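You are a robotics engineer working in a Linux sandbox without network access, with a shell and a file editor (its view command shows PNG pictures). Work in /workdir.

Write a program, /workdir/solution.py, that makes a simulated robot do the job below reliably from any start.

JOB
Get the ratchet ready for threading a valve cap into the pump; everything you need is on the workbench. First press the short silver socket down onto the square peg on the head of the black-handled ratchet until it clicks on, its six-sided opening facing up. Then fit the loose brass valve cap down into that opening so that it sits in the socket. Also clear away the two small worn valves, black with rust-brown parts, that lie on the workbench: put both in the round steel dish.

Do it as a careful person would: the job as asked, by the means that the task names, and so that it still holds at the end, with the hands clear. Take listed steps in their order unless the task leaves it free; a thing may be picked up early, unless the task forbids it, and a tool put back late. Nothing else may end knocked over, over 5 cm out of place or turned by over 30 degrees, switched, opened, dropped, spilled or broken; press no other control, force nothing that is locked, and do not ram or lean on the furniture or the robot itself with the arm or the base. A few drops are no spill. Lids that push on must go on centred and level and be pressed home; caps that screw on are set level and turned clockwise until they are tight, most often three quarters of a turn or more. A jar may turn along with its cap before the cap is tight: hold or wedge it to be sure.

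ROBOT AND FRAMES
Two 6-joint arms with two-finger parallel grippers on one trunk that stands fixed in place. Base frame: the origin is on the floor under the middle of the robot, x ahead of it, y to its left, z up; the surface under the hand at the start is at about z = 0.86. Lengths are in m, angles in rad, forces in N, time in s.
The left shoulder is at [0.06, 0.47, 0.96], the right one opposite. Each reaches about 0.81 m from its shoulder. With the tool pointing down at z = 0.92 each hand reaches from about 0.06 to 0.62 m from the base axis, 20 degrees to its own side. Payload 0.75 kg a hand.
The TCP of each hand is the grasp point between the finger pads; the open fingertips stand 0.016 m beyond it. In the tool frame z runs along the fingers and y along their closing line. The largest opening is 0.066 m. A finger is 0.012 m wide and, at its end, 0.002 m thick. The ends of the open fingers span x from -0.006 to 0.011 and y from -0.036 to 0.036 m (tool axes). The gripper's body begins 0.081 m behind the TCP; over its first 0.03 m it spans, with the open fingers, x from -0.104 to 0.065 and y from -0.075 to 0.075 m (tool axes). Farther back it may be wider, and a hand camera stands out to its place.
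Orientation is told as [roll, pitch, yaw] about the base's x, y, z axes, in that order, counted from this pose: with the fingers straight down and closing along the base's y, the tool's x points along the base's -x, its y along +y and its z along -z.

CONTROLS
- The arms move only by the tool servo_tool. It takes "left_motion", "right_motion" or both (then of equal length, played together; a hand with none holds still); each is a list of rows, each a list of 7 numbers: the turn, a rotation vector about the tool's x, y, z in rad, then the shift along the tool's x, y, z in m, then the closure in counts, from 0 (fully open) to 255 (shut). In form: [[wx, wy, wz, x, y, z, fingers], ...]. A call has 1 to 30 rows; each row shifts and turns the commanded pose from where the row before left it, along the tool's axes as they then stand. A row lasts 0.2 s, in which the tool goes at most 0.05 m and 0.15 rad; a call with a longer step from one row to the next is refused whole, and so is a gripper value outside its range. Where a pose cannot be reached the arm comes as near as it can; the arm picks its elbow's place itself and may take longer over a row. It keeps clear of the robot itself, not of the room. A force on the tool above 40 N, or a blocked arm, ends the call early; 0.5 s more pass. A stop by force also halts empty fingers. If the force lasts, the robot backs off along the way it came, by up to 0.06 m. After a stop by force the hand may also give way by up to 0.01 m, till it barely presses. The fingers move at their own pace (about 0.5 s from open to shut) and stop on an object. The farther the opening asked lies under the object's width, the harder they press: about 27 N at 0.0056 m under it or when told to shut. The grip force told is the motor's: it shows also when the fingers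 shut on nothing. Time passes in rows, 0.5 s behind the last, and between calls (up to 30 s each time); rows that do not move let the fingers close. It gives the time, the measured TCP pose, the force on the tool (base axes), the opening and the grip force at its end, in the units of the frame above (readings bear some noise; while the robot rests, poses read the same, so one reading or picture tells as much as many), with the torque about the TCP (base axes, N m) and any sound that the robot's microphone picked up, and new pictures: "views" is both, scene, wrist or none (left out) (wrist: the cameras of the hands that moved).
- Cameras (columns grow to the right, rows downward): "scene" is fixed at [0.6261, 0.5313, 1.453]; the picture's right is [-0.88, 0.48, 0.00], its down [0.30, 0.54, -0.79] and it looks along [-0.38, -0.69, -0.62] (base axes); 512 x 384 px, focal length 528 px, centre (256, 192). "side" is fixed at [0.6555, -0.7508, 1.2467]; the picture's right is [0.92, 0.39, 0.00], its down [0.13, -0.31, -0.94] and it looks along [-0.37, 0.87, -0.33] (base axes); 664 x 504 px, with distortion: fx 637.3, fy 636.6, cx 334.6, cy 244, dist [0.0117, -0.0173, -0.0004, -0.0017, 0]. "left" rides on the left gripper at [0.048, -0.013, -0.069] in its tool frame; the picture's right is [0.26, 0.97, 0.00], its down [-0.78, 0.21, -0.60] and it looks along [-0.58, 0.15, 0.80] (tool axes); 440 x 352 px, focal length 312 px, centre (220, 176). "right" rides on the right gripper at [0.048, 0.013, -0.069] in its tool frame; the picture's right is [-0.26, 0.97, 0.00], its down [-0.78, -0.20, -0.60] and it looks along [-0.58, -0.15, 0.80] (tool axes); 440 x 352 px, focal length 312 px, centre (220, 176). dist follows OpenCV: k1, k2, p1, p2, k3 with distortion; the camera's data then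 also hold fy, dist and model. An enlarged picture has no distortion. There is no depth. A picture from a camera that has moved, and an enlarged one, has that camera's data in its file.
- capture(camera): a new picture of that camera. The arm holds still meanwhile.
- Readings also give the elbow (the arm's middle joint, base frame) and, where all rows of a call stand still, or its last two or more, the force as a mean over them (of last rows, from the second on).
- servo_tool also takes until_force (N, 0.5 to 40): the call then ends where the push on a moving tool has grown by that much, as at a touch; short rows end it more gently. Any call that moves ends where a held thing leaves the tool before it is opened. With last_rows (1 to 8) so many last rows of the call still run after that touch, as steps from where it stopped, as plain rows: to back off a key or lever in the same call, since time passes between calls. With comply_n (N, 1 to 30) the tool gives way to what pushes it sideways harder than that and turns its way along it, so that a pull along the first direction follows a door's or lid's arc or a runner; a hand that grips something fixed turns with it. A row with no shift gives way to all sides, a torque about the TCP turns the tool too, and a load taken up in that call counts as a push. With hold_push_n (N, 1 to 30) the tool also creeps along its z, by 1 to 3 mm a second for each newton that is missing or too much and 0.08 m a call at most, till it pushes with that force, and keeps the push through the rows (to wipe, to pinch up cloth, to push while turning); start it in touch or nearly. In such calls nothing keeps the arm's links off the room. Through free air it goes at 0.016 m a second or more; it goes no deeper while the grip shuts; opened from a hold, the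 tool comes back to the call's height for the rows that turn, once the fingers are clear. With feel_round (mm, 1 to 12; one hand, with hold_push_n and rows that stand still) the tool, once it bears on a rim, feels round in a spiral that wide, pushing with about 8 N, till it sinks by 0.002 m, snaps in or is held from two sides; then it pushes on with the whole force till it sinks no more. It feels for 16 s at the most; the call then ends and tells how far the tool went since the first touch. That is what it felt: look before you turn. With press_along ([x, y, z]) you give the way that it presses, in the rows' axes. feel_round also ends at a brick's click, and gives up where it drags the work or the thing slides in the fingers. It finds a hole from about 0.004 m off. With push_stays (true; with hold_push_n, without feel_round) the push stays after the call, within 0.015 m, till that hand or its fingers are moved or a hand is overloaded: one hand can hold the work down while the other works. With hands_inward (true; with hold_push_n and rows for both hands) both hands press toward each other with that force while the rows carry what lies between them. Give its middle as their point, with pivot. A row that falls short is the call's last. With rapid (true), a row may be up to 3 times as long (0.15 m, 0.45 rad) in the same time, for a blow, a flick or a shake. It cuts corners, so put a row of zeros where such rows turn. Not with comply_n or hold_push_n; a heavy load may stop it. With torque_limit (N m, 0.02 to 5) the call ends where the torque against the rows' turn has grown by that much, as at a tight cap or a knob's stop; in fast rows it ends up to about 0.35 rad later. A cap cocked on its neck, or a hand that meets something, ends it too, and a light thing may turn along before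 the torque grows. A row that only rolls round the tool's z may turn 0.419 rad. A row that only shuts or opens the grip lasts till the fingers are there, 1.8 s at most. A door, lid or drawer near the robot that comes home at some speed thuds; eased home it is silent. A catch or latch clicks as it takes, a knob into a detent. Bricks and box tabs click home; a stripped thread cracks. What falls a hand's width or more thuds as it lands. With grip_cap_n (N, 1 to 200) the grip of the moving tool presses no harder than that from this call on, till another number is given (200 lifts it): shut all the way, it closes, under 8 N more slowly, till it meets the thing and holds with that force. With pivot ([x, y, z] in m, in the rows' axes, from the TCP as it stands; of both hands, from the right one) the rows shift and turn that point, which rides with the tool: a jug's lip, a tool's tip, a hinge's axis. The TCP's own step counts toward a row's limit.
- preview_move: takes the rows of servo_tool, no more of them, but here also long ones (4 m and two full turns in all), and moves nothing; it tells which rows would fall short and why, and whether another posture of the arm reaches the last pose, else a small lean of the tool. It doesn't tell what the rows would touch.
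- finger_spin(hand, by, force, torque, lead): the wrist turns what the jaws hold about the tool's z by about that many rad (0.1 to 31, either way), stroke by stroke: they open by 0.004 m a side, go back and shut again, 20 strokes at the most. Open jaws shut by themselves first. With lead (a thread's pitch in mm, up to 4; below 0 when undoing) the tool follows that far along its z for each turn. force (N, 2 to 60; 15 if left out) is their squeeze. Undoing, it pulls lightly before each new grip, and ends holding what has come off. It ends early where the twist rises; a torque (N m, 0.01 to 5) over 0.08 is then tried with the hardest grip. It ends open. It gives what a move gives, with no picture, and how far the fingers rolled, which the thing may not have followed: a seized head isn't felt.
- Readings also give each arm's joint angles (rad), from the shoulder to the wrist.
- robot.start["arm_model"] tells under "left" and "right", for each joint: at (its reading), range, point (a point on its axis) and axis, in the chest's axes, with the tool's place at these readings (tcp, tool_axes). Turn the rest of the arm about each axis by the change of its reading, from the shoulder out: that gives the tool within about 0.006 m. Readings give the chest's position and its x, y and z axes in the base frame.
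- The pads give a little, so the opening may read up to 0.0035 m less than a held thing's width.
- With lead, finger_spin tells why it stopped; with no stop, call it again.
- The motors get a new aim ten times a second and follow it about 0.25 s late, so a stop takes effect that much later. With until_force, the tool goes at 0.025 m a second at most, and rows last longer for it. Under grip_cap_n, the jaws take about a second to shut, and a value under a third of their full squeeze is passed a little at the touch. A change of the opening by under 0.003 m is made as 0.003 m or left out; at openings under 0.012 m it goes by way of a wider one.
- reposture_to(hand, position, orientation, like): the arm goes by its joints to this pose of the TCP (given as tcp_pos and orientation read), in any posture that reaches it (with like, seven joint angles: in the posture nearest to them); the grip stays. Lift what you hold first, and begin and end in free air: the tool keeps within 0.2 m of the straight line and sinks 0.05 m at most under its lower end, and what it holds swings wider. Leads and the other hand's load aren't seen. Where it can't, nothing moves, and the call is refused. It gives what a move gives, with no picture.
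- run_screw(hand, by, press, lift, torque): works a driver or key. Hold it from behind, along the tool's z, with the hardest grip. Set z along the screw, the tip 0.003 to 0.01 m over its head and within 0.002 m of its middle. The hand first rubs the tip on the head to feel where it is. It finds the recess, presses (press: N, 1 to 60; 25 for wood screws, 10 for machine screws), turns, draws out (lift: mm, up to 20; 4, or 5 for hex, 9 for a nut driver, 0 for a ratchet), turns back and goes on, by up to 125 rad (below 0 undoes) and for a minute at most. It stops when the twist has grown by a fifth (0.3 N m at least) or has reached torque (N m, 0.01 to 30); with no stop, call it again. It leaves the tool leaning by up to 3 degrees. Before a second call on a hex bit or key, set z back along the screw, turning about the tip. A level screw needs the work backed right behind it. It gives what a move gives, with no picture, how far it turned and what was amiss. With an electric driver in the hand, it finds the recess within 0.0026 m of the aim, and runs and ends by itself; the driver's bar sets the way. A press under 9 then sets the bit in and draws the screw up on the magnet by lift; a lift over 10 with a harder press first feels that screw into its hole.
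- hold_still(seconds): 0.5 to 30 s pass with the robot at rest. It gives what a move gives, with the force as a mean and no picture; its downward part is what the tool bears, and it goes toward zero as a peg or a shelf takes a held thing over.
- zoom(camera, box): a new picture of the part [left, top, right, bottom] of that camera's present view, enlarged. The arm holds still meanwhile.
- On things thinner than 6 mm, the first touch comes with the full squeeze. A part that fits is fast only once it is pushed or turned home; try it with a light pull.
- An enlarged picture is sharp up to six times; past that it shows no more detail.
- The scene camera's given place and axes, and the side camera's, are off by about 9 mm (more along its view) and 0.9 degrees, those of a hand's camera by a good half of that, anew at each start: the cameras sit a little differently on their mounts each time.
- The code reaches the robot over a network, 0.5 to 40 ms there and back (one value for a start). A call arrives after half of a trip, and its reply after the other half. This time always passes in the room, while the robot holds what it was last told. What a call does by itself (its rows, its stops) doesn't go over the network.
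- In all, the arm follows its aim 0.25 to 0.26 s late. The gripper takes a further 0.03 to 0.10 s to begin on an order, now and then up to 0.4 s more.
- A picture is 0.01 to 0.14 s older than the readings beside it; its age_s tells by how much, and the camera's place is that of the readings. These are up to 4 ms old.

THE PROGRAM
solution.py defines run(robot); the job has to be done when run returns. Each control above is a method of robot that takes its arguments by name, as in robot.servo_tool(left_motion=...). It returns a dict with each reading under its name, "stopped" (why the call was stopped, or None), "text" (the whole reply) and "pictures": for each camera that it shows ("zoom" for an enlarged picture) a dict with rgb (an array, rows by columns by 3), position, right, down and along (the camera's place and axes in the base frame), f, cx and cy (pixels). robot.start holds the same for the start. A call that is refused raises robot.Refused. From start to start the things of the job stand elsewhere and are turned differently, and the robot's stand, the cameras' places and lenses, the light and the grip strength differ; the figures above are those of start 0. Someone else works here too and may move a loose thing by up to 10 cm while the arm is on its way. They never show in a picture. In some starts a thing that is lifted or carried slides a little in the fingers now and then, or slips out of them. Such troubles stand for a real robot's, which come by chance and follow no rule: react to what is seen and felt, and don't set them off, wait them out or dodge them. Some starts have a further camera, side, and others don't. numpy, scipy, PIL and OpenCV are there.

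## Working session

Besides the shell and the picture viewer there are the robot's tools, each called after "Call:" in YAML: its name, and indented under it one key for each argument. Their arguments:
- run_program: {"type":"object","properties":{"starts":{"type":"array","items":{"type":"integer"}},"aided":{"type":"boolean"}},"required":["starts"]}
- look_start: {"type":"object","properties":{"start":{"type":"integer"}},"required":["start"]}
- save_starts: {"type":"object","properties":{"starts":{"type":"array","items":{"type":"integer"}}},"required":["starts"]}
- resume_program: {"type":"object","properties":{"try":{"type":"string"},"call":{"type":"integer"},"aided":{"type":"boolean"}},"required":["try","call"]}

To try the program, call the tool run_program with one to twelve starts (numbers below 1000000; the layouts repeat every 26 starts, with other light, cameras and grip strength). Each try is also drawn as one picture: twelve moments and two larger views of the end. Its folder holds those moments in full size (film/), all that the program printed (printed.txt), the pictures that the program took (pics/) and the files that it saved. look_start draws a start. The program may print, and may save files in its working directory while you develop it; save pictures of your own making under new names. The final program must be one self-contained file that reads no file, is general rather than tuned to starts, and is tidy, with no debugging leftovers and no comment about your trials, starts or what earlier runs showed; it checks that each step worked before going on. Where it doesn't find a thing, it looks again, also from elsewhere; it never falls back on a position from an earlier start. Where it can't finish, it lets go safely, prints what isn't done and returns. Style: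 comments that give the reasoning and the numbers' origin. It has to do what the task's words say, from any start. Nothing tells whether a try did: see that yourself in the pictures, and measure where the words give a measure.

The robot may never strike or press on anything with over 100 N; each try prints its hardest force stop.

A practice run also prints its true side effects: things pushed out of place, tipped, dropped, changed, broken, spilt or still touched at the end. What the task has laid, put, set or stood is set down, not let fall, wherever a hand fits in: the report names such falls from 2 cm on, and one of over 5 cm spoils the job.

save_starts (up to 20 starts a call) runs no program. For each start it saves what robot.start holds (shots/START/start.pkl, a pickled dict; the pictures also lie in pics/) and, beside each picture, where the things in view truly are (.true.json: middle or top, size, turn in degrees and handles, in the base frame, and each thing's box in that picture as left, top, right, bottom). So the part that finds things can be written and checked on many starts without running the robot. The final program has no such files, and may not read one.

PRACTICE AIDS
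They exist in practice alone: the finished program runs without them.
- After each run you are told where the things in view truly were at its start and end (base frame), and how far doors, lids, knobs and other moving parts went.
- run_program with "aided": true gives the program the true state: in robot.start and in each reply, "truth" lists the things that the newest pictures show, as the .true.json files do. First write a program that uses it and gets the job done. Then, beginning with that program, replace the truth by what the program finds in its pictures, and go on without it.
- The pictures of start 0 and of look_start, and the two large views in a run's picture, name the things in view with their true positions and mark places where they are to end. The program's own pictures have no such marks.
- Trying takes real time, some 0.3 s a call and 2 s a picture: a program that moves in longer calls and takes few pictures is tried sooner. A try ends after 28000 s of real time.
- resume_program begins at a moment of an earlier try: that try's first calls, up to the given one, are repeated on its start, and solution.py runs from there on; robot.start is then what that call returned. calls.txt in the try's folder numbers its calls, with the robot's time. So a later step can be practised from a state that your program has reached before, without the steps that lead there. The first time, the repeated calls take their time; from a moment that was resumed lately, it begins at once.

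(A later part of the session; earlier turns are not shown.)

```bash
cd /workdir; ls; cat dev.sh; wc -l p*.py d2_dev.py solution.py
```

```text
__pycache__
a.txt
b.txt
c.txt
d0_log.py
d1_aided.py
d2_dev.py
dev.sh
e1.py
e2.py
ed.py
lay.py
lg.sh
log.txt
m.png
m2.png
m_cap.png
m_cap_h.png
m_hand0.png
m_scene0.png
m_scene1.png
m_socket.png
m_socket_h.png
m_valve.png
mk.sh
mounts.pkl
old
p0_head.py
p1_arm.py
p2_plan.py
p3_fit.py
p4_see.py
p5_bench.py
p6_job.py
pegv.pkl
pics
rs.py
runs
sh.py
shots
sockfits.pkl
sockv.pkl
solution.py
sp.py
start0
sv.py
t_a.py
t_cov.py
t_d.py
t_dial.py
t_dish.py
t_dish2.py
t_dish3.py
t_dish4.py
t_e.py
t_eng.py
t_eng2.py
t_eng3.py
t_exp.py
t_f0.py
t_f1.py
t_h.py
t_head.py
t_head2.py
t_id.py
t_lie.py
t_lie2.py
t_line.py
t_line2.py
t_line3.py
t_load.py
t_load2.py
t_noise.py
t_p.py
t_p2.py
t_pg.py
t_plan.py
t_plan2.py
t_press.py
t_prof.py
t_r.py
t_rest.py
t_rim.py
t_s.py
t_sv.py
t_sv2.py
t_sweep.py
t_tone.py
t_tone2.py
t_tone3.py
t_tune.py
t_unwrap.py
t_v.py
t_v2.py
t_v3.py
t_v4.py
tools.py
vt.py
x_cap.py
x_press.py
x_show.py
x_slack.py
#!/bin/bash
cat p0_head.py p1_arm.py p2_plan.py p3_fit.py p4_see.py p5_bench.py p6_job.py d2_dev.py > solution.py
python3 -m pyflakes solution.py 2>/dev/null || python3 -m py_compile solution.py
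    63 p0_head.py
   221 p1_arm.py
   224 p2_plan.py
   228 p3_fit.py
   427 p4_see.py
   176 p5_bench.py
   399 p6_job.py
    54 d2_dev.py
  1792 solution.py
  3584 total
```

```bash
cd /workdir; cat p0_head.py p1_arm.py
```

```text
"""Press the socket onto the ratchet, seat the valve cap in it, put the two worn valves in the dish.

Lengths are in m and angles in rad; places are in the base frame unless a name says otherwise.
"""
from dataclasses import dataclass, field, replace
from functools import cached_property, lru_cache, partial
from itertools import product

import cv2
import numpy as np

BENCH = 0.86                    # height of the bench top, from the job sheet
UP = np.array([0.0, 0.0, 1.0])
FINGERS_DOWN = np.diag([-1.0, 1.0, -1.0])   # the tool's axes at orientation [0, 0, 0]
FULL_OPENING = 0.066
FINGERTIP = 0.016               # the fingertips' place along the tool's z


class Setback(Exception):
    """A step did not come off; the job looks again and goes on from what it sees."""


def turn(vector):
    """The rotation matrix of a rotation vector."""
    return cv2.Rodrigues(np.asarray(vector, float))[0]


def turn_vector(matrix):
    """The rotation vector of a rotation matrix."""
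    sine = np.array([matrix[2, 1] - matrix[1, 2], matrix[0, 2] - matrix[2, 0], matrix[1, 0] - matrix[0, 1]]) / 2
    size, cosine = np.linalg.norm(sine), (np.trace(matrix) - 1) / 2
    if cosine < -0.99:          # near a half turn the sine no longer gives the axis
        return cv2.Rodrigues(matrix)[0].ravel()
    return sine * np.arctan2(size, cosine) / max(size, 1e-12)


def hand_axes(yaw, lean):
    """Tool axes with the camera looking toward yaw and the fingers leaning that way from the vertical."""
    return turn([0, 0, yaw]) @ turn([0, -lean, 0]) @ FINGERS_DOWN


def heading(yaw):
    return np.stack([np.cos(yaw), np.sin(yaw), np.zeros_like(yaw)], -1)


def bearing(vector):
    return np.arctan2(vector[1], vector[0])


def nearest(angle, reference, period):
    """Of the angles that equal this one up to the period, the one nearest to the reference."""
    return reference + (angle - reference + period / 2) % period - period / 2


def angle_between(a, b):
    return float(np.arccos(np.clip(a @ b, -1, 1)))


def span(a, b):
    """The distance between two places, seen from above."""
    return float(np.hypot(a[0] - b[0], a[1] - b[1]))


# ---------------------------------------------------------------- arms

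class Arm:
    """One arm, moved so that its soft joints end where they are wanted.

    Each joint stops short of its command, by an amount that depends on the way it last moved (friction) and on
    its load. The commands therefore carry an offset for each joint; the offsets are learned as the arm works.
    """

    JOINTS = [0, 1, 3, 4, 5, 6]                         # the third of the seven readings is a fixed joint
    SIDE = np.array([1, 1, 1, 1, -1, 1.0])              # the way each joint makes a fine approach
    RUN_UP = np.array([5, 10, 12, 8, 22, 8]) * 1e-3     # a little more than each joint's slack
    WRIST_TO_TCP = 0.2

    def __init__(self, robot, name):
        self.robot, self.name = robot, name
        self.mirror = -1 if name == "left" else 1       # the sense of the first and last joint
        model = robot.start["arm_model"][name]
        chest, axes = np.array(robot.start["chest position"]), np.array(robot.start["chest axes"])
        self.home = np.array(model["at"])[self.JOINTS]
        self.ranges = np.array(model["range"])[self.JOINTS]
        self.pivots = np.array(model["point"])[self.JOINTS] @ axes + chest
        self.hinges = np.array(model["axis"])[self.JOINTS] @ axes
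        self.hinges /= np.linalg.norm(self.hinges, axis=1)[:, None]
        self.home_tcp = np.array(model["tcp"]) @ axes + chest
        self.home_axes = turn(turn_vector((np.array(model["tool_axes"]) @ axes).T))
        self.shoulder = self.pivots[1]
        self.lag = np.array([3, 9, 8, 4, -7, 2]) * 1e-3  # command less reading after a move toward SIDE
        self.closure = 0.0
        self.at_rest = True
        self.clicked = False                            # set when the microphone hears something snap home
        self.read(robot.start)
        self.command = self.tcp, self.axes
        self.restart_path()

    def listen(self, reply):
        self.clicked |= "snap" in reply["text"]
        return reply

    def read(self, reply):
        self.listen(reply)
        self.force = np.array(reply[self.name + "_contact_force"])
        self.tcp = np.array(reply[self.name + "_tcp_pos"])
        roll, pitch, yaw = reply[self.name + "_orientation"]
        self.axes = turn([0, 0, yaw]) @ turn([0, pitch, 0]) @ turn([roll, 0, 0]) @ FINGERS_DOWN
        self.opening = reply[self.name + "_opening"]
        self.q = self.inverse(self.tcp, self.axes, np.array(reply[self.name + "_joint angles"])[self.JOINTS])

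    def forward(self, q):
        """The TCP, the tool's axes and the Jacobian at these joint angles."""
        rotation, shift, hinges, pivots = np.eye(3), np.zeros(3), [], []
        for hinge, pivot, angle in zip(self.hinges, self.pivots, q - self.home):
            hinges.append(rotation @ hinge)
            pivots.append(rotation @ pivot + shift)
            rotation = rotation @ turn(hinge * angle)
            shift = pivots[-1] - rotation @ pivot
        tcp, hinges = rotation @ self.home_tcp + shift, np.array(hinges)
        return tcp, rotation @ self.home_axes, np.vstack([np.cross(hinges, tcp - np.array(pivots)).T, hinges.T])

    def inverse(self, tcp, axes, q):
        """The joint angles for a pose, by damped Newton steps from q."""
        for _ in range(30):
            at, turned, jacobian = self.forward(q)
            error = np.r_[tcp - at, turn_vector(axes @ turned.T)]
            if np.abs(error).max() < 1e-6:
                break
            step = np.linalg.solve(jacobian.T @ jacobian + 1e-6 * np.eye(6), jacobian.T @ error)
            q = q + step * min(1, 0.3 / np.abs(step).max())
            q[2] = max(q[2], 0.3)       # the elbow is straight at 0.2; past that it would flip
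        return q

    def stretch(self, tcp, axes):
        """How far the wrist is from the shoulder at this pose; upper arm and forearm make 0.606 together."""
        return np.linalg.norm(tcp - self.WRIST_TO_TCP * axes[:, 2] - self.shoulder)

    def posture(self, tcp, axes):
        """The elbow-up joint angles for a pose, or None if it is near a joint's end or a straight wrist."""
        if not 0.22 < self.stretch(tcp, axes) < 0.6:
            return None
        out = bearing(tcp - self.WRIST_TO_TCP * axes[:, 2] - self.shoulder)
        roll = out - nearest(bearing(axes[:, 1]) - np.pi / 2, out, 2 * np.pi)
        q = self.inverse(tcp, axes, np.array([self.mirror * out, 0.3, 1.1, 0, 1.0, self.mirror * roll]))
        inside = np.all(q > self.ranges[:, 0] + 0.08) and np.all(q < self.ranges[:, 1] - 0.08)
        reached = np.linalg.norm(self.forward(q)[0] - tcp) < 1e-4
        return q if inside and reached and q[4] > 0.25 and abs(q[3]) < 1.6 else None

    def back_lag(self, q):
        """The offsets after a move against SIDE: friction reverses, and at the shoulder it grows with the reach."""
        tcp, axes, _ = self.forward(q)
        reach = span(tcp - self.WRIST_TO_TCP * axes[:, 2], self.shoulder)
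        return self.lag - self.SIDE * np.array([7, 8 + 70 * reach, 15, 7, 14, 7]) * 1e-3

    def restart_path(self):
        """Let the next path begin where the arm is, without whatever push it has on."""
        self.wanted = self.q
        ends = self.lag, self.back_lag(self.q)
        self.offset = np.clip(self.commanded_joints() - self.q, np.minimum(*ends), np.maximum(*ends))

    def commanded_joints(self):
        return self.inverse(*self.command, self.q)

    def play(self, aims):
        """Command these joint angles one after the other, as rows within the limits of a row and of a call."""
        rows, poses = [], []
        tcp, axes = self.command
        for aim in aims:
            to_tcp, to_axes, _ = self.forward(aim)
            shift, spin = to_tcp - tcp, turn_vector(axes.T @ to_axes)
            parts = 1 + int(max(np.linalg.norm(shift) / 0.048, np.linalg.norm(spin) / 0.145))
            for _ in range(parts):
                rows.append([*(spin / parts).tolist(), *(axes.T @ shift / parts).tolist(), self.closure])
                tcp, axes = tcp + shift / parts, axes @ turn(spin / parts)
                poses.append((tcp, axes))
        for first in range(0, len(rows), 30):
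            self.send(rows[first:first + 30])
            self.command = poses[first:first + 30][-1]

    def send(self, rows):
        try:
            reply = self.robot.servo_tool(**{self.name + "_motion": rows})
        except self.robot.Refused as refusal:
            raise Setback(f"a move was refused ({refusal})") from refusal
        self.read(reply)
        self.at_rest = False
        if reply["stopped"]:
            self.command = self.tcp, self.axes          # a stop makes the measured pose the commanded one
            self.restart_path()
            raise Setback(reply["stopped"])

    def aims_along(self, postures):
        """The commands that take the joints through these postures; a joint that reverses takes up its slack first."""
        aims = []
        for q in postures:
            way = (q - self.wanted) * self.SIDE
            offset = np.where(way > 0.0007, self.lag, np.where(way < -0.0007, self.back_lag(q), self.offset))
            if np.abs(offset - self.offset).max() > 0.004:
                aims.append(self.wanted + offset)
            self.wanted, self.offset = q, offset
            aims.append(q + offset)
        return aims

    def postures_along(self, poses):
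        postures = [self.wanted]
        for tcp, axes in poses:
            postures.append(self.inverse(tcp, axes, postures[-1]))
        return postures[1:]

    def follow(self, poses):
        """Go through these closely spaced poses, to a millimetre or two."""
        self.play(self.aims_along(self.postures_along(poses)))

    def shift(self, vector, step=0.02):
        """Go straight by this vector from where the tool is, at one step a row."""
        self.restart_path()
        parts = int(np.ceil(np.linalg.norm(vector) / step))
        self.follow([(self.tcp + np.array(vector) * (k + 1) / parts, self.axes) for k in range(parts)])

    def route(self, tcp, axes, step, bow):
        """The poses on the way to this one, along a line whose middle is bowed out by the given vector.

        The tool turns on it as it would with all joints moving evenly, which keeps the wrist off its ends.
        """
        goal = self.posture(tcp, axes)
        if goal is None:
            raise Setback("a pose is out of reach")
        parts = 1 + int(max(np.linalg.norm(tcp - self.tcp) / step, np.abs(goal - self.q).max() / 0.12))
        return [(self.tcp + part * (tcp - self.tcp) + np.sin(np.pi * part) * bow, self.forward(self.q + part * (goal - self.q))[1])
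                for part in np.arange(1, parts + 1) / parts]

    def travel(self, route, height):
        """Go up to the height, along the route but no lower than that, and down to its end."""
        if self.tcp[2] < height - 0.004:
            self.shift((height - self.tcp[2]) * UP)
        self.restart_path()
        self.follow([(np.r_[tcp[:2], max(tcp[2], height)], axes) for tcp, axes in route])
        if route[-1][0][2] < height - 0.002:
            self.shift(route[-1][0] - self.tcp)

    def place(self, tcp, axes, tolerance=0.001, tries=3):
        """Settle on a nearby pose: every joint comes up to it from its SIDE, where its lag is repeatable."""
        for _ in range(tries):
            q = self.inverse(tcp, axes, self.q)
            self.restart_path()
            back = self.aims_along([q - self.SIDE * self.RUN_UP])[-1]
            self.play([back, back, q + self.lag - self.SIDE * self.RUN_UP / 2, q + self.lag])
            self.lag += 0.7 * (self.commanded_joints() - self.q - self.lag)
            if np.linalg.norm((self.tcp - tcp) * [1, 1, 0.5]) < tolerance:
                break
        self.wanted, self.offset = q, self.commanded_joints() - q      # a path from here reverses no joint needlessly

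    def lower(self, tcp, axes, beyond=0.0, step=0.004):
        """Go straight down to the pose and so far beyond it, unless the tool is held back; tell whether it was."""
        start = self.forward(self.wanted)[0][2] - tcp[2]
        for height in np.linspace(start, -beyond, 2 + int(max(0.0, start + beyond) / step))[1:]:
            self.follow([(tcp + (height + part * step) * UP, axes) for part in (0.4, 0)])
            if self.tcp[2] - tcp[2] > height + 0.003:       # in free air it keeps within 2 mm
                return True
        return False

    def press(self, most):
        """Push straight down, a few newtons more each time, until it snaps, gives by 12 mm or the force is reached.

        Each joint is commanded on by the torque that a downward force puts on it, so the push has no sideways part.
        """
        lowest = self.tcp[2] - 0.012
        for _ in range(11):
            if self.clicked or self.force[2] > most or self.tcp[2] < lowest:
                break
            self.play([self.commanded_joints() - 0.015 * self.forward(self.q)[2][2]])
            log('    press', mm(self.tcp), self.force, self.clicked)  #D

    def ease(self):
        """Take off whatever push the arm has on."""
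        self.restart_path()
        self.follow([(self.tcp, self.axes)])

    def fingers(self, opening):
        self.closure = float(np.clip(255 * (1 - opening / FULL_OPENING), 0, 255))
        self.send([[0, 0, 0, 0, 0, 0, self.closure]])
```

```bash
cd /workdir; cat p2_plan.py p3_fit.py
```

```text
# ---------------------------------------------------------------- things and room for the hand

@dataclass
class Kind:
    profile: list       # radius and height of the corners of its outline from the side, from the foot up
    width: float        # between the fingers
    grip: float         # how far from its foot the middle of the fingers' hold belongs
    period: float       # the turn about its axis after which it looks the same
    lying: tuple        # the tilts from the vertical at which it can rest on its side
    glint: float        # how high over the bench its brightest part is

    @property
    def height(self):
        return self.profile[-1][1]


# Sizes as measured in the hand cameras' pictures. The cap is held by its hexagon alone, which stays above the socket.
KINDS = {
    "socket": Kind([(0.012, 0), (0.015, 0.012), (0.015, 0.032)], 0.030, 0.022, np.pi / 3, (1.13, 1.57), 0.027),
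    "cap": Kind([(0.0063, 0), (0.0099, 0.007), (0.012, 0.016), (0.012, 0.025)], 0.022, 0.0235, np.pi / 3, (1.36,), 0.015),
    "valve": Kind([(0.0077, 0), (0.0077, 0.0145), (0.0048, 0.018)], 0.014, 0.012, np.pi / 2, (1.65,), 0.008),
}
DISH_RADIUS, DISH_HEIGHT, DISH_FLOOR = 0.075, 0.042, 0.014
PEG_TOP, PEG_LENGTH = 0.0325, 0.0105    # the peg's top is measured from the bench
RATCHET_LENGTH = 0.225                  # from the peg to the end of the handle
SOCKET_DEPTH = 0.0175                   # of its six-sided opening
SEAT = PEG_TOP - PEG_LENGTH             # the height of the socket's foot when it is on
APPROACH, RELEASE = 0.024, 0.016        # how much wider than a part the fingers open to come round it and to leave it
HEIGHT_DOUBT = 0.012                    # how far the bench may seem to lie off its true height
HOLD = np.array([0.0, 0.0, 0.010])      # the middle of the fingers' hold, in the tool frame


@dataclass(eq=False)
class Thing:
    """A thing's pose. Its z runs from its foot to its top; its x points to a corner, or along the ratchet's handle."""
    kind: str
    foot: np.ndarray        # the middle of its lower end; of ratchet and peg, the bench under the peg
    axes: np.ndarray = field(default_factory=lambda: np.eye(3))
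    score: float = 0.0      # how well the picture agrees with it, from 0 to 1

    @property
    def axis(self):
        return self.axes[:, 2]

    @property
    def yaw(self):
        return bearing(self.axes[:, 0])

    @property
    def tilt(self):
        return angle_between(self.axis, UP)

    @property
    def middle(self):
        return self.at(KINDS[self.kind].height / 2) if self.kind in KINDS else self.at(SEAT)

    def at(self, height):
        return self.foot + height * self.axis

    def moved(self, rotation, shift):
        return replace(self, foot=rotation @ self.foot + shift, axes=rotation @ self.axes)

    def seen_from(self, tcp, axes):
        """The thing in the frame of a tool at this pose."""
        return self.moved(axes.T, -axes.T @ tcp)

    def turned(self, rotation):
        return replace(self, axes=rotation @ self.axes)

    def hull(self):
        ring = heading(np.arange(12) * np.pi / 6)
        return np.vstack([radius * ring + z * UP for radius, z in KINDS[self.kind].profile]) @ self.axes.T + self.foot

    def resting(self, place):
        """The thing as it is turned, with its middle over the place and its lowest point at that height."""
        return self.moved(np.eye(3), place - np.r_[self.middle[:2], self.hull()[:, 2].min()])

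    def hold(self):
        """Where to take it. Upside down it is taken by the end that is up; the fingertips stay off the bench."""
        point = self.at(KINDS[self.kind].grip if self.tilt < 2.3 else KINDS[self.kind].height / 3)
        return np.r_[point[:2], max(point[2], self.hull()[:, 2].min() + 0.011)]

    def extent(self, points):
        """How far each point is from the thing as seen from above, and the height of the thing's top."""
        if self.kind == "dish":
            rim = np.hypot(*(points - self.foot)[:, :2].T) - DISH_RADIUS
            return np.maximum(rim, -rim - 0.012), BENCH + DISH_HEIGHT
        if self.kind == "ratchet":
            spine, radius, top = RATCHET_LENGTH * heading(self.yaw), 0.016, BENCH + PEG_TOP
        else:
            kind = KINDS[self.kind]
            spine, radius, top = kind.height * self.axis, max(kind.profile)[0], self.hull()[:, 2].max()
        flat, spine = (points - self.foot)[:, :2], spine[:2]
        along = np.clip(flat @ spine / (spine @ spine + 1e-12), 0, 1)
        return np.hypot(*(flat - along[:, None] * spine).T) - radius, top


def likeliest(things):
    return max(things, key=lambda thing: thing.score, default=None)


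def lattice(xs, ys, zs):
    """Points about a centimetre apart through a box."""
    ticks = [np.linspace(low, high, 2 + int((high - low) / 0.014)) for low, high in (xs, ys, zs)]
    return np.stack(np.meshgrid(*ticks), -1).reshape(-1, 3)


# The job sheet gives the body's outline; the pictures show it to be a cross of the fingers' rail and two mounts.
HAND_BODY = np.vstack([lattice((-0.03, 0.03), (-0.075, 0.075), (-0.115, -0.081)),
                       lattice((-0.104, -0.03), (-0.037, 0.037), (-0.125, -0.081)),
                       lattice((0.03, 0.065), (-0.035, 0.035), (-0.115, -0.065))])


def finger_point(opening, side, back, edge, outer=False):
    """A point in the tool frame, so far back from a fingertip, on the finger's edge toward (1) or off (-1) the camera.

    A finger is a wedge; its slopes were measured in the pictures.
    """
    thickness = 0.0017 + 0.34 * back if outer else 0.0
    return np.array([edge * (0.005 + back * (0.2 if edge > 0 else 0.35)),
                     side * (opening / 2 + 0.0967 * back + thickness), FINGERTIP - back])


@lru_cache
def finger_points(opening, side, length):
    return np.array([finger_point(opening, side, back, edge, outer)
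                     for back in np.linspace(0, length, 8) for edge in (-1, 1) for outer in (False, True)])


def hand_points(opening):
    """Points that outline the hand, in the tool frame."""
    return np.vstack([HAND_BODY, finger_points(opening, -1, 0.07), finger_points(opening, 1, 0.07)])


def washer_front(y):
    """The x up to which there is room: the washer stands at the back of the bench, its wheel ahead on the right."""
    return np.where(y < 0.03, 0.505, 0.555)


def crowding(tcp, axes, opening, others):
    """The cost of the hand's coming close to other things, the bench or the washer at this pose."""
    points = hand_points(opening) @ axes.T + tcp
    gaps = [points[:len(HAND_BODY), 2].min() - BENCH]
    for thing in others:
        aside, top = thing.extent(points)
        gaps.append(np.maximum(aside, points[:, 2] - top).min())
    # Where the hand has a thing to fetch, there is room at least to a little behind that thing.
    hold = tcp + axes @ HOLD
    washer = (points[:, 0] - np.maximum(washer_front(points[:, 1]), hold[0] + 0.025)).max()
    # A gap of 15 mm covers the errors of the looks and of the arm; a narrower one costs ever more.
    return sum((max(0.0, 0.015 - gap) / 0.006) ** 2 for gap in gaps) + (max(0.0, washer) / 0.008) ** 2


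@dataclass
class Way:
    """A pose for a hand, and how awkward it is."""
    hand: "Hand"
    tcp: np.ndarray
    axes: np.ndarray
    cost: float
    goal: Thing = None      # where that brings what the hand holds


def way_at(hand, tcp, axes, opening, others):
    """The pose with its cost, or None if it or the approach from above is out of reach."""
    twist = nearest(bearing(axes[:, 1]) - np.pi / 2 - bearing(tcp - hand.shoulder), 0, 2 * np.pi)
    stretch = hand.stretch(np.r_[tcp[:2], max(tcp[2], BENCH + 0.08)], axes)
    q = hand.posture(tcp, axes) if abs(twist) < 2.6 and stretch < 0.585 else None
    if q is None:
        return None
    # Best are a slight lean, a hand in line with its arm, and an elbow and a wrist that are not nearly straight.
    # Near full stretch the joints' friction reads as a force on the tool, enough to stop a move.
    strains = [(lean_of(axes) - 0.26) / 0.5, twist, max(0.0, stretch - 0.55) / 0.017, max(0.0, 0.45 - q[4]) / 0.15]
    return Way(hand, tcp, axes, np.square(strains).sum() + crowding(tcp, axes, opening, others))


def cheapest(ways):
    return min(filter(None, ways), key=lambda way: way.cost, default=None)


def lean_of(axes):
    """The lean of hand_axes that these tool axes have."""
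    return np.arctan2(-axes[2, 0], -axes[2, 2])


YAWS = np.radians(np.arange(-180, 180, 15))
LEANS = np.radians([-39, -34, -28, -20, -10, 5, 15, 22, 30, 38, 43, 48])    # beyond these the gripper's body meets the bench


def ways_to(hands, place, yaws, leans, opening, others, spot=HOLD):
    """The ways in which these hands can bring a spot of the tool frame to a place, the best first."""
    poses = [hand_axes(yaw, lean) for yaw in yaws for lean in leans]
    ways = [way_at(hand, place - axes @ spot, axes, opening, others) for hand in hands for axes in poses]
    return sorted(filter(None, ways), key=lambda way: way.cost)


def run_in(axes):
    """From a grasp to where its approach begins: back along the fingers, and above any loose part."""
    return 0.04 * axes[:, 2] / axes[2, 2]


def carrying(held, goal):
    """The TCP and axes at which a thing, given in the tool frame, has the pose of the goal."""
    axes = goal.axes @ held.axes.T
    return goal.foot - axes @ held.foot, axes


def delivery(hand, held, goals, others):
    """The best way to bring a held thing to one of the goals, each given with its own cost, or None."""
    best = None
    for cost, goal in sorted(goals, key=lambda entry: entry[0]):
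        if best and cost >= best.cost:
            break
        way = way_at(hand, *carrying(held, goal), KINDS[held.kind].width + RELEASE, others)
        best = cheapest([best, way and replace(way, cost=way.cost + cost, goal=goal)])
    return best


def unrest(part):
    """The cost of letting go of a part turned like this: it should come to rest upright, and without much of a fall."""
    rests = [(0.0, 0), *((tilt, 10) for tilt in KINDS[part.kind].lying), (np.pi, 25)]
    return min(cost + ((part.tilt - tilt) / 0.1) ** 2 for tilt, cost in rests)


# ---------------------------------------------------------------- fitting outlines to pictures

class View:
    """A picture with its camera's place; blocked marks the pixels that show something in the way."""

    def __init__(self, picture, rotation=np.eye(3), shift=0.0, focal=np.inf):
        """The rotation and shift correct the camera's given place; the picture is shrunk to the focal length."""
        rows, columns, _ = picture["rgb"].shape
        steps = int(np.clip(np.round(focal / picture["f"] * 88), 22, 88))     # 88 steps keep both sides whole numbers
        scale = steps / 88
        rgb = cv2.resize(picture["rgb"].astype(np.float32), (round(columns * scale), round(rows * scale)), interpolation=cv2.INTER_AREA)
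        self.eye = rotation @ picture["position"] + shift
        self.axes = np.array([picture["right"], picture["down"], picture["along"]]) @ rotation.T
        self.focal = scale * picture["f"]
        self.centre = scale * np.array([picture["cx"], picture["cy"]]) - 0.5    # as an index into the array
        self.rgb = cv2.GaussianBlur(rgb, (0, 0), 0.8)
        self.blocked = np.zeros(self.rgb.shape[:2], np.uint8)

    def depth(self, points):
        return (points - self.eye) @ self.axes[2]

    def pixels(self, points):
        seen = (points - self.eye) @ self.axes.T
        return self.centre + self.focal * seen[..., :2] / np.maximum(seen[..., 2:], 1e-3)

    def sweep(self, image, points, moves, interpolation=cv2.INTER_LINEAR):
        """What an image of this view has at each of the points (rows) after each of the moves (columns)."""
        seen, moves = (np.float32(vectors @ self.axes.T) for vectors in (points - self.eye, moves))
        scale = float(self.focal) / np.maximum(seen[:, 2:] + moves[:, 2], 1e-3)
        columns, rows = (float(self.centre[k]) + scale * (seen[:, k, None] + moves[:, k]) for k in (0, 1))
        return cv2.remap(image, columns, rows, interpolation)

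    def shows(self, pixels, margin=2):
        height, width = self.blocked.shape
        column, row = np.moveaxis(np.round(pixels).astype(int), -1, 0)
        inside = (column >= margin) & (column < width - margin) & (row >= margin) & (row < height - margin)
        return inside & (self.blocked[row.clip(0, height - 1), column.clip(0, width - 1)] == 0)

    def block(self, points):
        """Mark what lies behind the convex body with these corners."""
        hull = cv2.convexHull(np.round(self.pixels(points)).clip(-9999, 9999).astype(np.int32))
        cv2.fillConvexPoly(self.blocked, hull, 1)

    @cached_property
    def tone_map(self):
        """Log colours relative to the mat, which fills most of any view: that cancels exposure and colour cast."""
        level = np.log(self.rgb + 10)
        return level - np.median(level[::4, ::4], axis=(0, 1))

    @cached_property
    def edge_map(self):
        """For each pixel cos and sin of twice its edge's direction, fading out where the edge is faint.

        Contrast is taken as a ratio, so that exposure does not matter, and its sign is dropped, since shiny metal
        may be lighter or darker than what is behind it.
        """
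        across, down = (cv2.Sobel(self.rgb, -1, *order, scale=1 / 8) / yardstick(self.rgb) for order in ((1, 0), (0, 1)))
        xx, yy, xy = (across ** 2).mean(2), (down ** 2).mean(2), (across * down).mean(2)
        doubled = np.dstack([xx - yy, 2 * xy]) / (xx + yy + FAINT_EDGE ** 2)[..., None]
        return cv2.GaussianBlur(doubled * (self.blocked == 0)[..., None], (0, 0), 1.5)

    def edges_near(self, pixels, normals, reach):
        """For each pixel the offset along its normal to the likeliest edge, and that edge's strength from 0 to 1."""
        steps = np.arange(-reach - 1.5, reach + 1.6, 0.5)
        line = pixels[:, None] + steps[:, None] * normals[:, None]
        along = (normals[:, ::-1] * [1, -1])[:, None]
        profile = sum(sample(self.rgb, line + side * along) for side in (-1, 0, 1)) / 3
        slope = np.sqrt(((profile[:, 2:] - profile[:, :-2]) ** 2).mean(2))
        before, here, after = slope[:, :-2], slope[:, 1:-1], slope[:, 2:]
        contrast = here / yardstick(profile[:, 2:-2].mean(2))
        strength = contrast / (contrast + FAINT_EDGE) * ((here >= before) & (here > after))
        offset = steps[2:-2] + 0.25 * (after - before) / np.maximum(2 * here - before - after, 1e-6)
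        best = np.arange(len(pixels)), np.argmax(strength * np.exp(-(steps[2:-2] / reach) ** 2), axis=1)
        return offset[best].clip(-reach - 1, reach + 1), strength[best]


FAINT_EDGE = 0.04       # relative change in brightness per pixel; the mat's stripes and the grain stay under it


def yardstick(level):
    """What a step in brightness is measured against: the level itself, but less near white, which the camera squeezes."""
    return np.minimum(np.minimum(level + 10, 140), 320 - level)


def sample(image, pixels):
    pixels = pixels.astype(np.float32)
    return cv2.remap(image, pixels[..., 0], pixels[..., 1], cv2.INTER_LINEAR, borderMode=cv2.BORDER_REPLICATE)


class Shape:
    """The edges of a thing in its own frame: z along its axis, x toward a corner, the origin at its foot."""

    SPACING = 0.0015
    EITHER, ONE, BOTH = range(3)    # which of an edge's two faces have to face the camera for it to show

    def __init__(self, in_view=0.8):
        self.in_view = in_view      # the part of its outline that has to be in view for a full score
        self.rows = []      # point, tangent, outward directions of two faces, and which of them it takes
        self.cores = []     # radius, lower and upper z of the cylinders that hide edges behind them
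        self.tones = []     # points, and the mix of red, green and blue and its percentile that is read there

    def line(self, start, end, face, other_face, takes=EITHER, spacing=SPACING):
        start, end = np.asarray(start, float), np.asarray(end, float)
        length = np.linalg.norm(end - start)
        count = max(1, round(length / spacing))
        for part in (np.arange(count) + 0.5) / count:
            self.rows.append(np.r_[start + part * (end - start), (end - start) / length, face, other_face, takes])
        return self

    @staticmethod
    def corners(radius, z, sides):
        """The corners of a polygon, or of a circle if sides is 0; a square has its faces toward x and y."""
        count = sides or 40
        angles = (np.arange(count + 1) + (0.5 if sides == 4 else 0)) * 2 * np.pi / count
        return np.c_[radius * np.cos(angles), radius * np.sin(angles), np.full(count + 1, z)]

    def marking(self, radius, z, sides=0, face=UP, spacing=SPACING):
        """A rim or opening in an end face, seen whenever that face is."""
        ring = self.corners(radius, z, sides)
        for start, end in zip(ring, ring[1:]):
            self.line(start, end, face, face, spacing=spacing)
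        return self

    def body(self, radius, low, high, sides=0, flare=0.0, rims=()):
        """A prism, or a round body that widens by the flare; rims names the ends that have a sharp edge, 0 or 1."""
        ends = lower, upper = self.corners(radius, low, sides), self.corners(radius + flare, high, sides)
        faces = np.cross(lower[1:] - lower[:-1], upper[:-1] - lower[:-1])
        faces /= np.linalg.norm(faces[0])
        for k, face in enumerate(faces):
            self.line(lower[k], upper[k], face, faces[k - 1], self.EITHER if sides else self.ONE)
            for end in rims:
                self.line(ends[end][k], ends[end][k + 1], face, UP if end else -UP)
        self.cores.append((0.96 * radius * np.cos(np.pi / len(faces)), low + 0.0002, high - 0.0002))
        return self

    def tone(self, radius, z, mix, percentile=50):
        """Have the colour read on a ring; on the real thing the readings of all its rings add up to 1 or more."""
        self.tones.append((self.corners(radius, z, 24)[1:], np.array(mix, np.float32), percentile))
        return self

    def likeness(self, view, axes, foot, moves=np.zeros((1, 3))):
        """For each move from this pose, how well the colours are the thing's own, from 0 to 1."""
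        readings = [np.percentile(view.sweep(view.tone_map, ring @ axes.T + foot, moves) @ mix, percentile, axis=0)
                    for ring, mix, percentile in self.tones]
        return (2 * sum(readings) - 1).clip(0, 1) if readings else np.ones(len(moves))

    @cached_property
    def table(self):
        return np.array(self.rows)

    def outline(self, view, axes, foot):
        """The edge points that face the camera at this pose, their pixels and their normals in the picture."""
        eye = axes.T @ (view.eye - foot)
        sight = eye - self.table[:, :3]
        first, second = (sight * self.table[:, 6:9]).sum(1), (sight * self.table[:, 9:12]).sum(1)
        # A face seen edge on is left out: all of its points would agree with any one strong line.
        least = 0.12 * np.linalg.norm(eye)
        rows = self.table[np.choose(self.table[:, 12].astype(int), [np.maximum(first, second) > least, first * second < 0,
                                                                     np.minimum(first, second) > least])]
        sight = eye - rows[:, :3]
        clear = np.ones(len(rows), bool)
        for radius, low, high in self.cores:
            # The stretch of the line of sight between the core's two heights, and its nearest point to the axis.
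            ends = np.sort((np.array([low, high]) - rows[:, 2:3]) / (sight[:, 2:] + 1e-12), axis=1).clip(0, 1)
            nearest_part = -(rows[:, :2] * sight[:, :2]).sum(1) / ((sight[:, :2] ** 2).sum(1) + 1e-12)
            passing = rows[:, :2] + nearest_part.clip(*ends.T)[:, None] * sight[:, :2]
            clear &= (ends[:, 0] == ends[:, 1]) | (np.hypot(*passing.T) > radius)
        points = rows[clear, :3] @ axes.T + foot
        pixels = view.pixels(points)
        along = view.pixels(points + 1e-4 * rows[clear, 3:6] @ axes.T) - pixels
        return points, pixels, along[:, ::-1] * [1, -1] / (np.linalg.norm(along, axis=1)[:, None] + 1e-12)


def refine(view, shape, fit, expected, slack, reaches=(5, 4, 3, 2, 2, 1.5)):
    """Draw a pose onto the nearest edges, by reweighted least squares.

    The pose is tied to the expected one: slack gives how far it may be off, along and then about the base's axes.
    """
    axes, foot = fit.axes, fit.foot
    for step, reach in enumerate((*reaches, 2)):
        points, pixels, normals = shape.outline(view, axes, foot)
        shown = view.shows(pixels)
        if shown.sum() <= 0.4 * shape.in_view * len(shown):
            return replace(fit, score=0.0)
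        points, pixels, normals = points[shown], pixels[shown], normals[shown]
        offset, strength = view.edges_near(pixels, normals, reach)
        if step == len(reaches):
            # Some of the outline may be hidden at no cost; beyond that, what is not seen counts against it.
            score = (strength * np.exp(-offset ** 2 / 2)).sum() / max(len(offset), shape.in_view * len(shown))
            return Thing(fit.kind, foot, axes, float(score * shape.likeness(view, axes, foot)[0]))
        across = np.c_[normals, -((pixels - view.centre) * normals).sum(1) / view.focal] @ view.axes
        across *= (view.focal / view.depth(points))[:, None]
        jacobian = np.c_[across, np.cross(points - foot, across)]
        # Neighbouring points err together, so all of them count as much as 40 points good to a pixel.
        weight = strength ** 2 / (1 + (2 * offset / reach) ** 2) ** 2 * 40 / len(offset)
        drift = np.r_[foot - expected.foot, turn_vector(axes @ expected.axes.T)]
        tie = 1 / np.square(slack)
        change = np.linalg.solve(jacobian.T @ (weight[:, None] * jacobian) + np.diag(tie),
                                 jacobian.T @ (weight * offset) - tie * drift)
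        foot, axes = foot + change[:3], turn(change[3:]) @ axes


def search(view, shape, guesses, radius, slack, plane=UP):
    """The best fit of a shape within the radius of any of the guessed poses.

    Each guess is moved about in the plane with the given normal, in steps of two pixels; the best few places are
    then refined.
    """
    tops = []
    for guess in guesses:
        points, _, normals = shape.outline(view, guess.axes, guess.foot)
        middle = points.mean(0)
        if view.depth(middle) < 0.04:
            continue
        reach = min(80, int(radius * view.focal / view.depth(middle) / 2 + 1))
        pixels = view.pixels(middle) + 2 * np.mgrid[-reach:reach + 1, -reach:reach + 1].reshape(2, -1).T
        rays = np.c_[(pixels - view.centre) / view.focal, np.ones(len(pixels))] @ view.axes
        moves = view.eye + rays * ((middle - view.eye) @ plane / (rays @ plane))[:, None] - middle
        moves = moves[np.linalg.norm(moves, axis=1) < 1.5 * radius]
        doubled = np.float32([normals[:, 0] ** 2 - normals[:, 1] ** 2, 2 * normals[:, 0] * normals[:, 1]])
        agreement = np.einsum("psk,kp->s", view.sweep(view.edge_map, points, moves, cv2.INTER_NEAREST), doubled)
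        agreement *= shape.likeness(view, guess.axes, guess.foot, moves) / len(points)
        tops.append(replace(guess, foot=guess.foot + moves[agreement.argmax()], score=agreement.max()))
    tops.sort(key=lambda top: -top.score)
    fits = [refine(view, shape, top, top, slack) for top in tops[:6]]
    return likeliest(fits) or replace(guesses[0], score=0.0)
```

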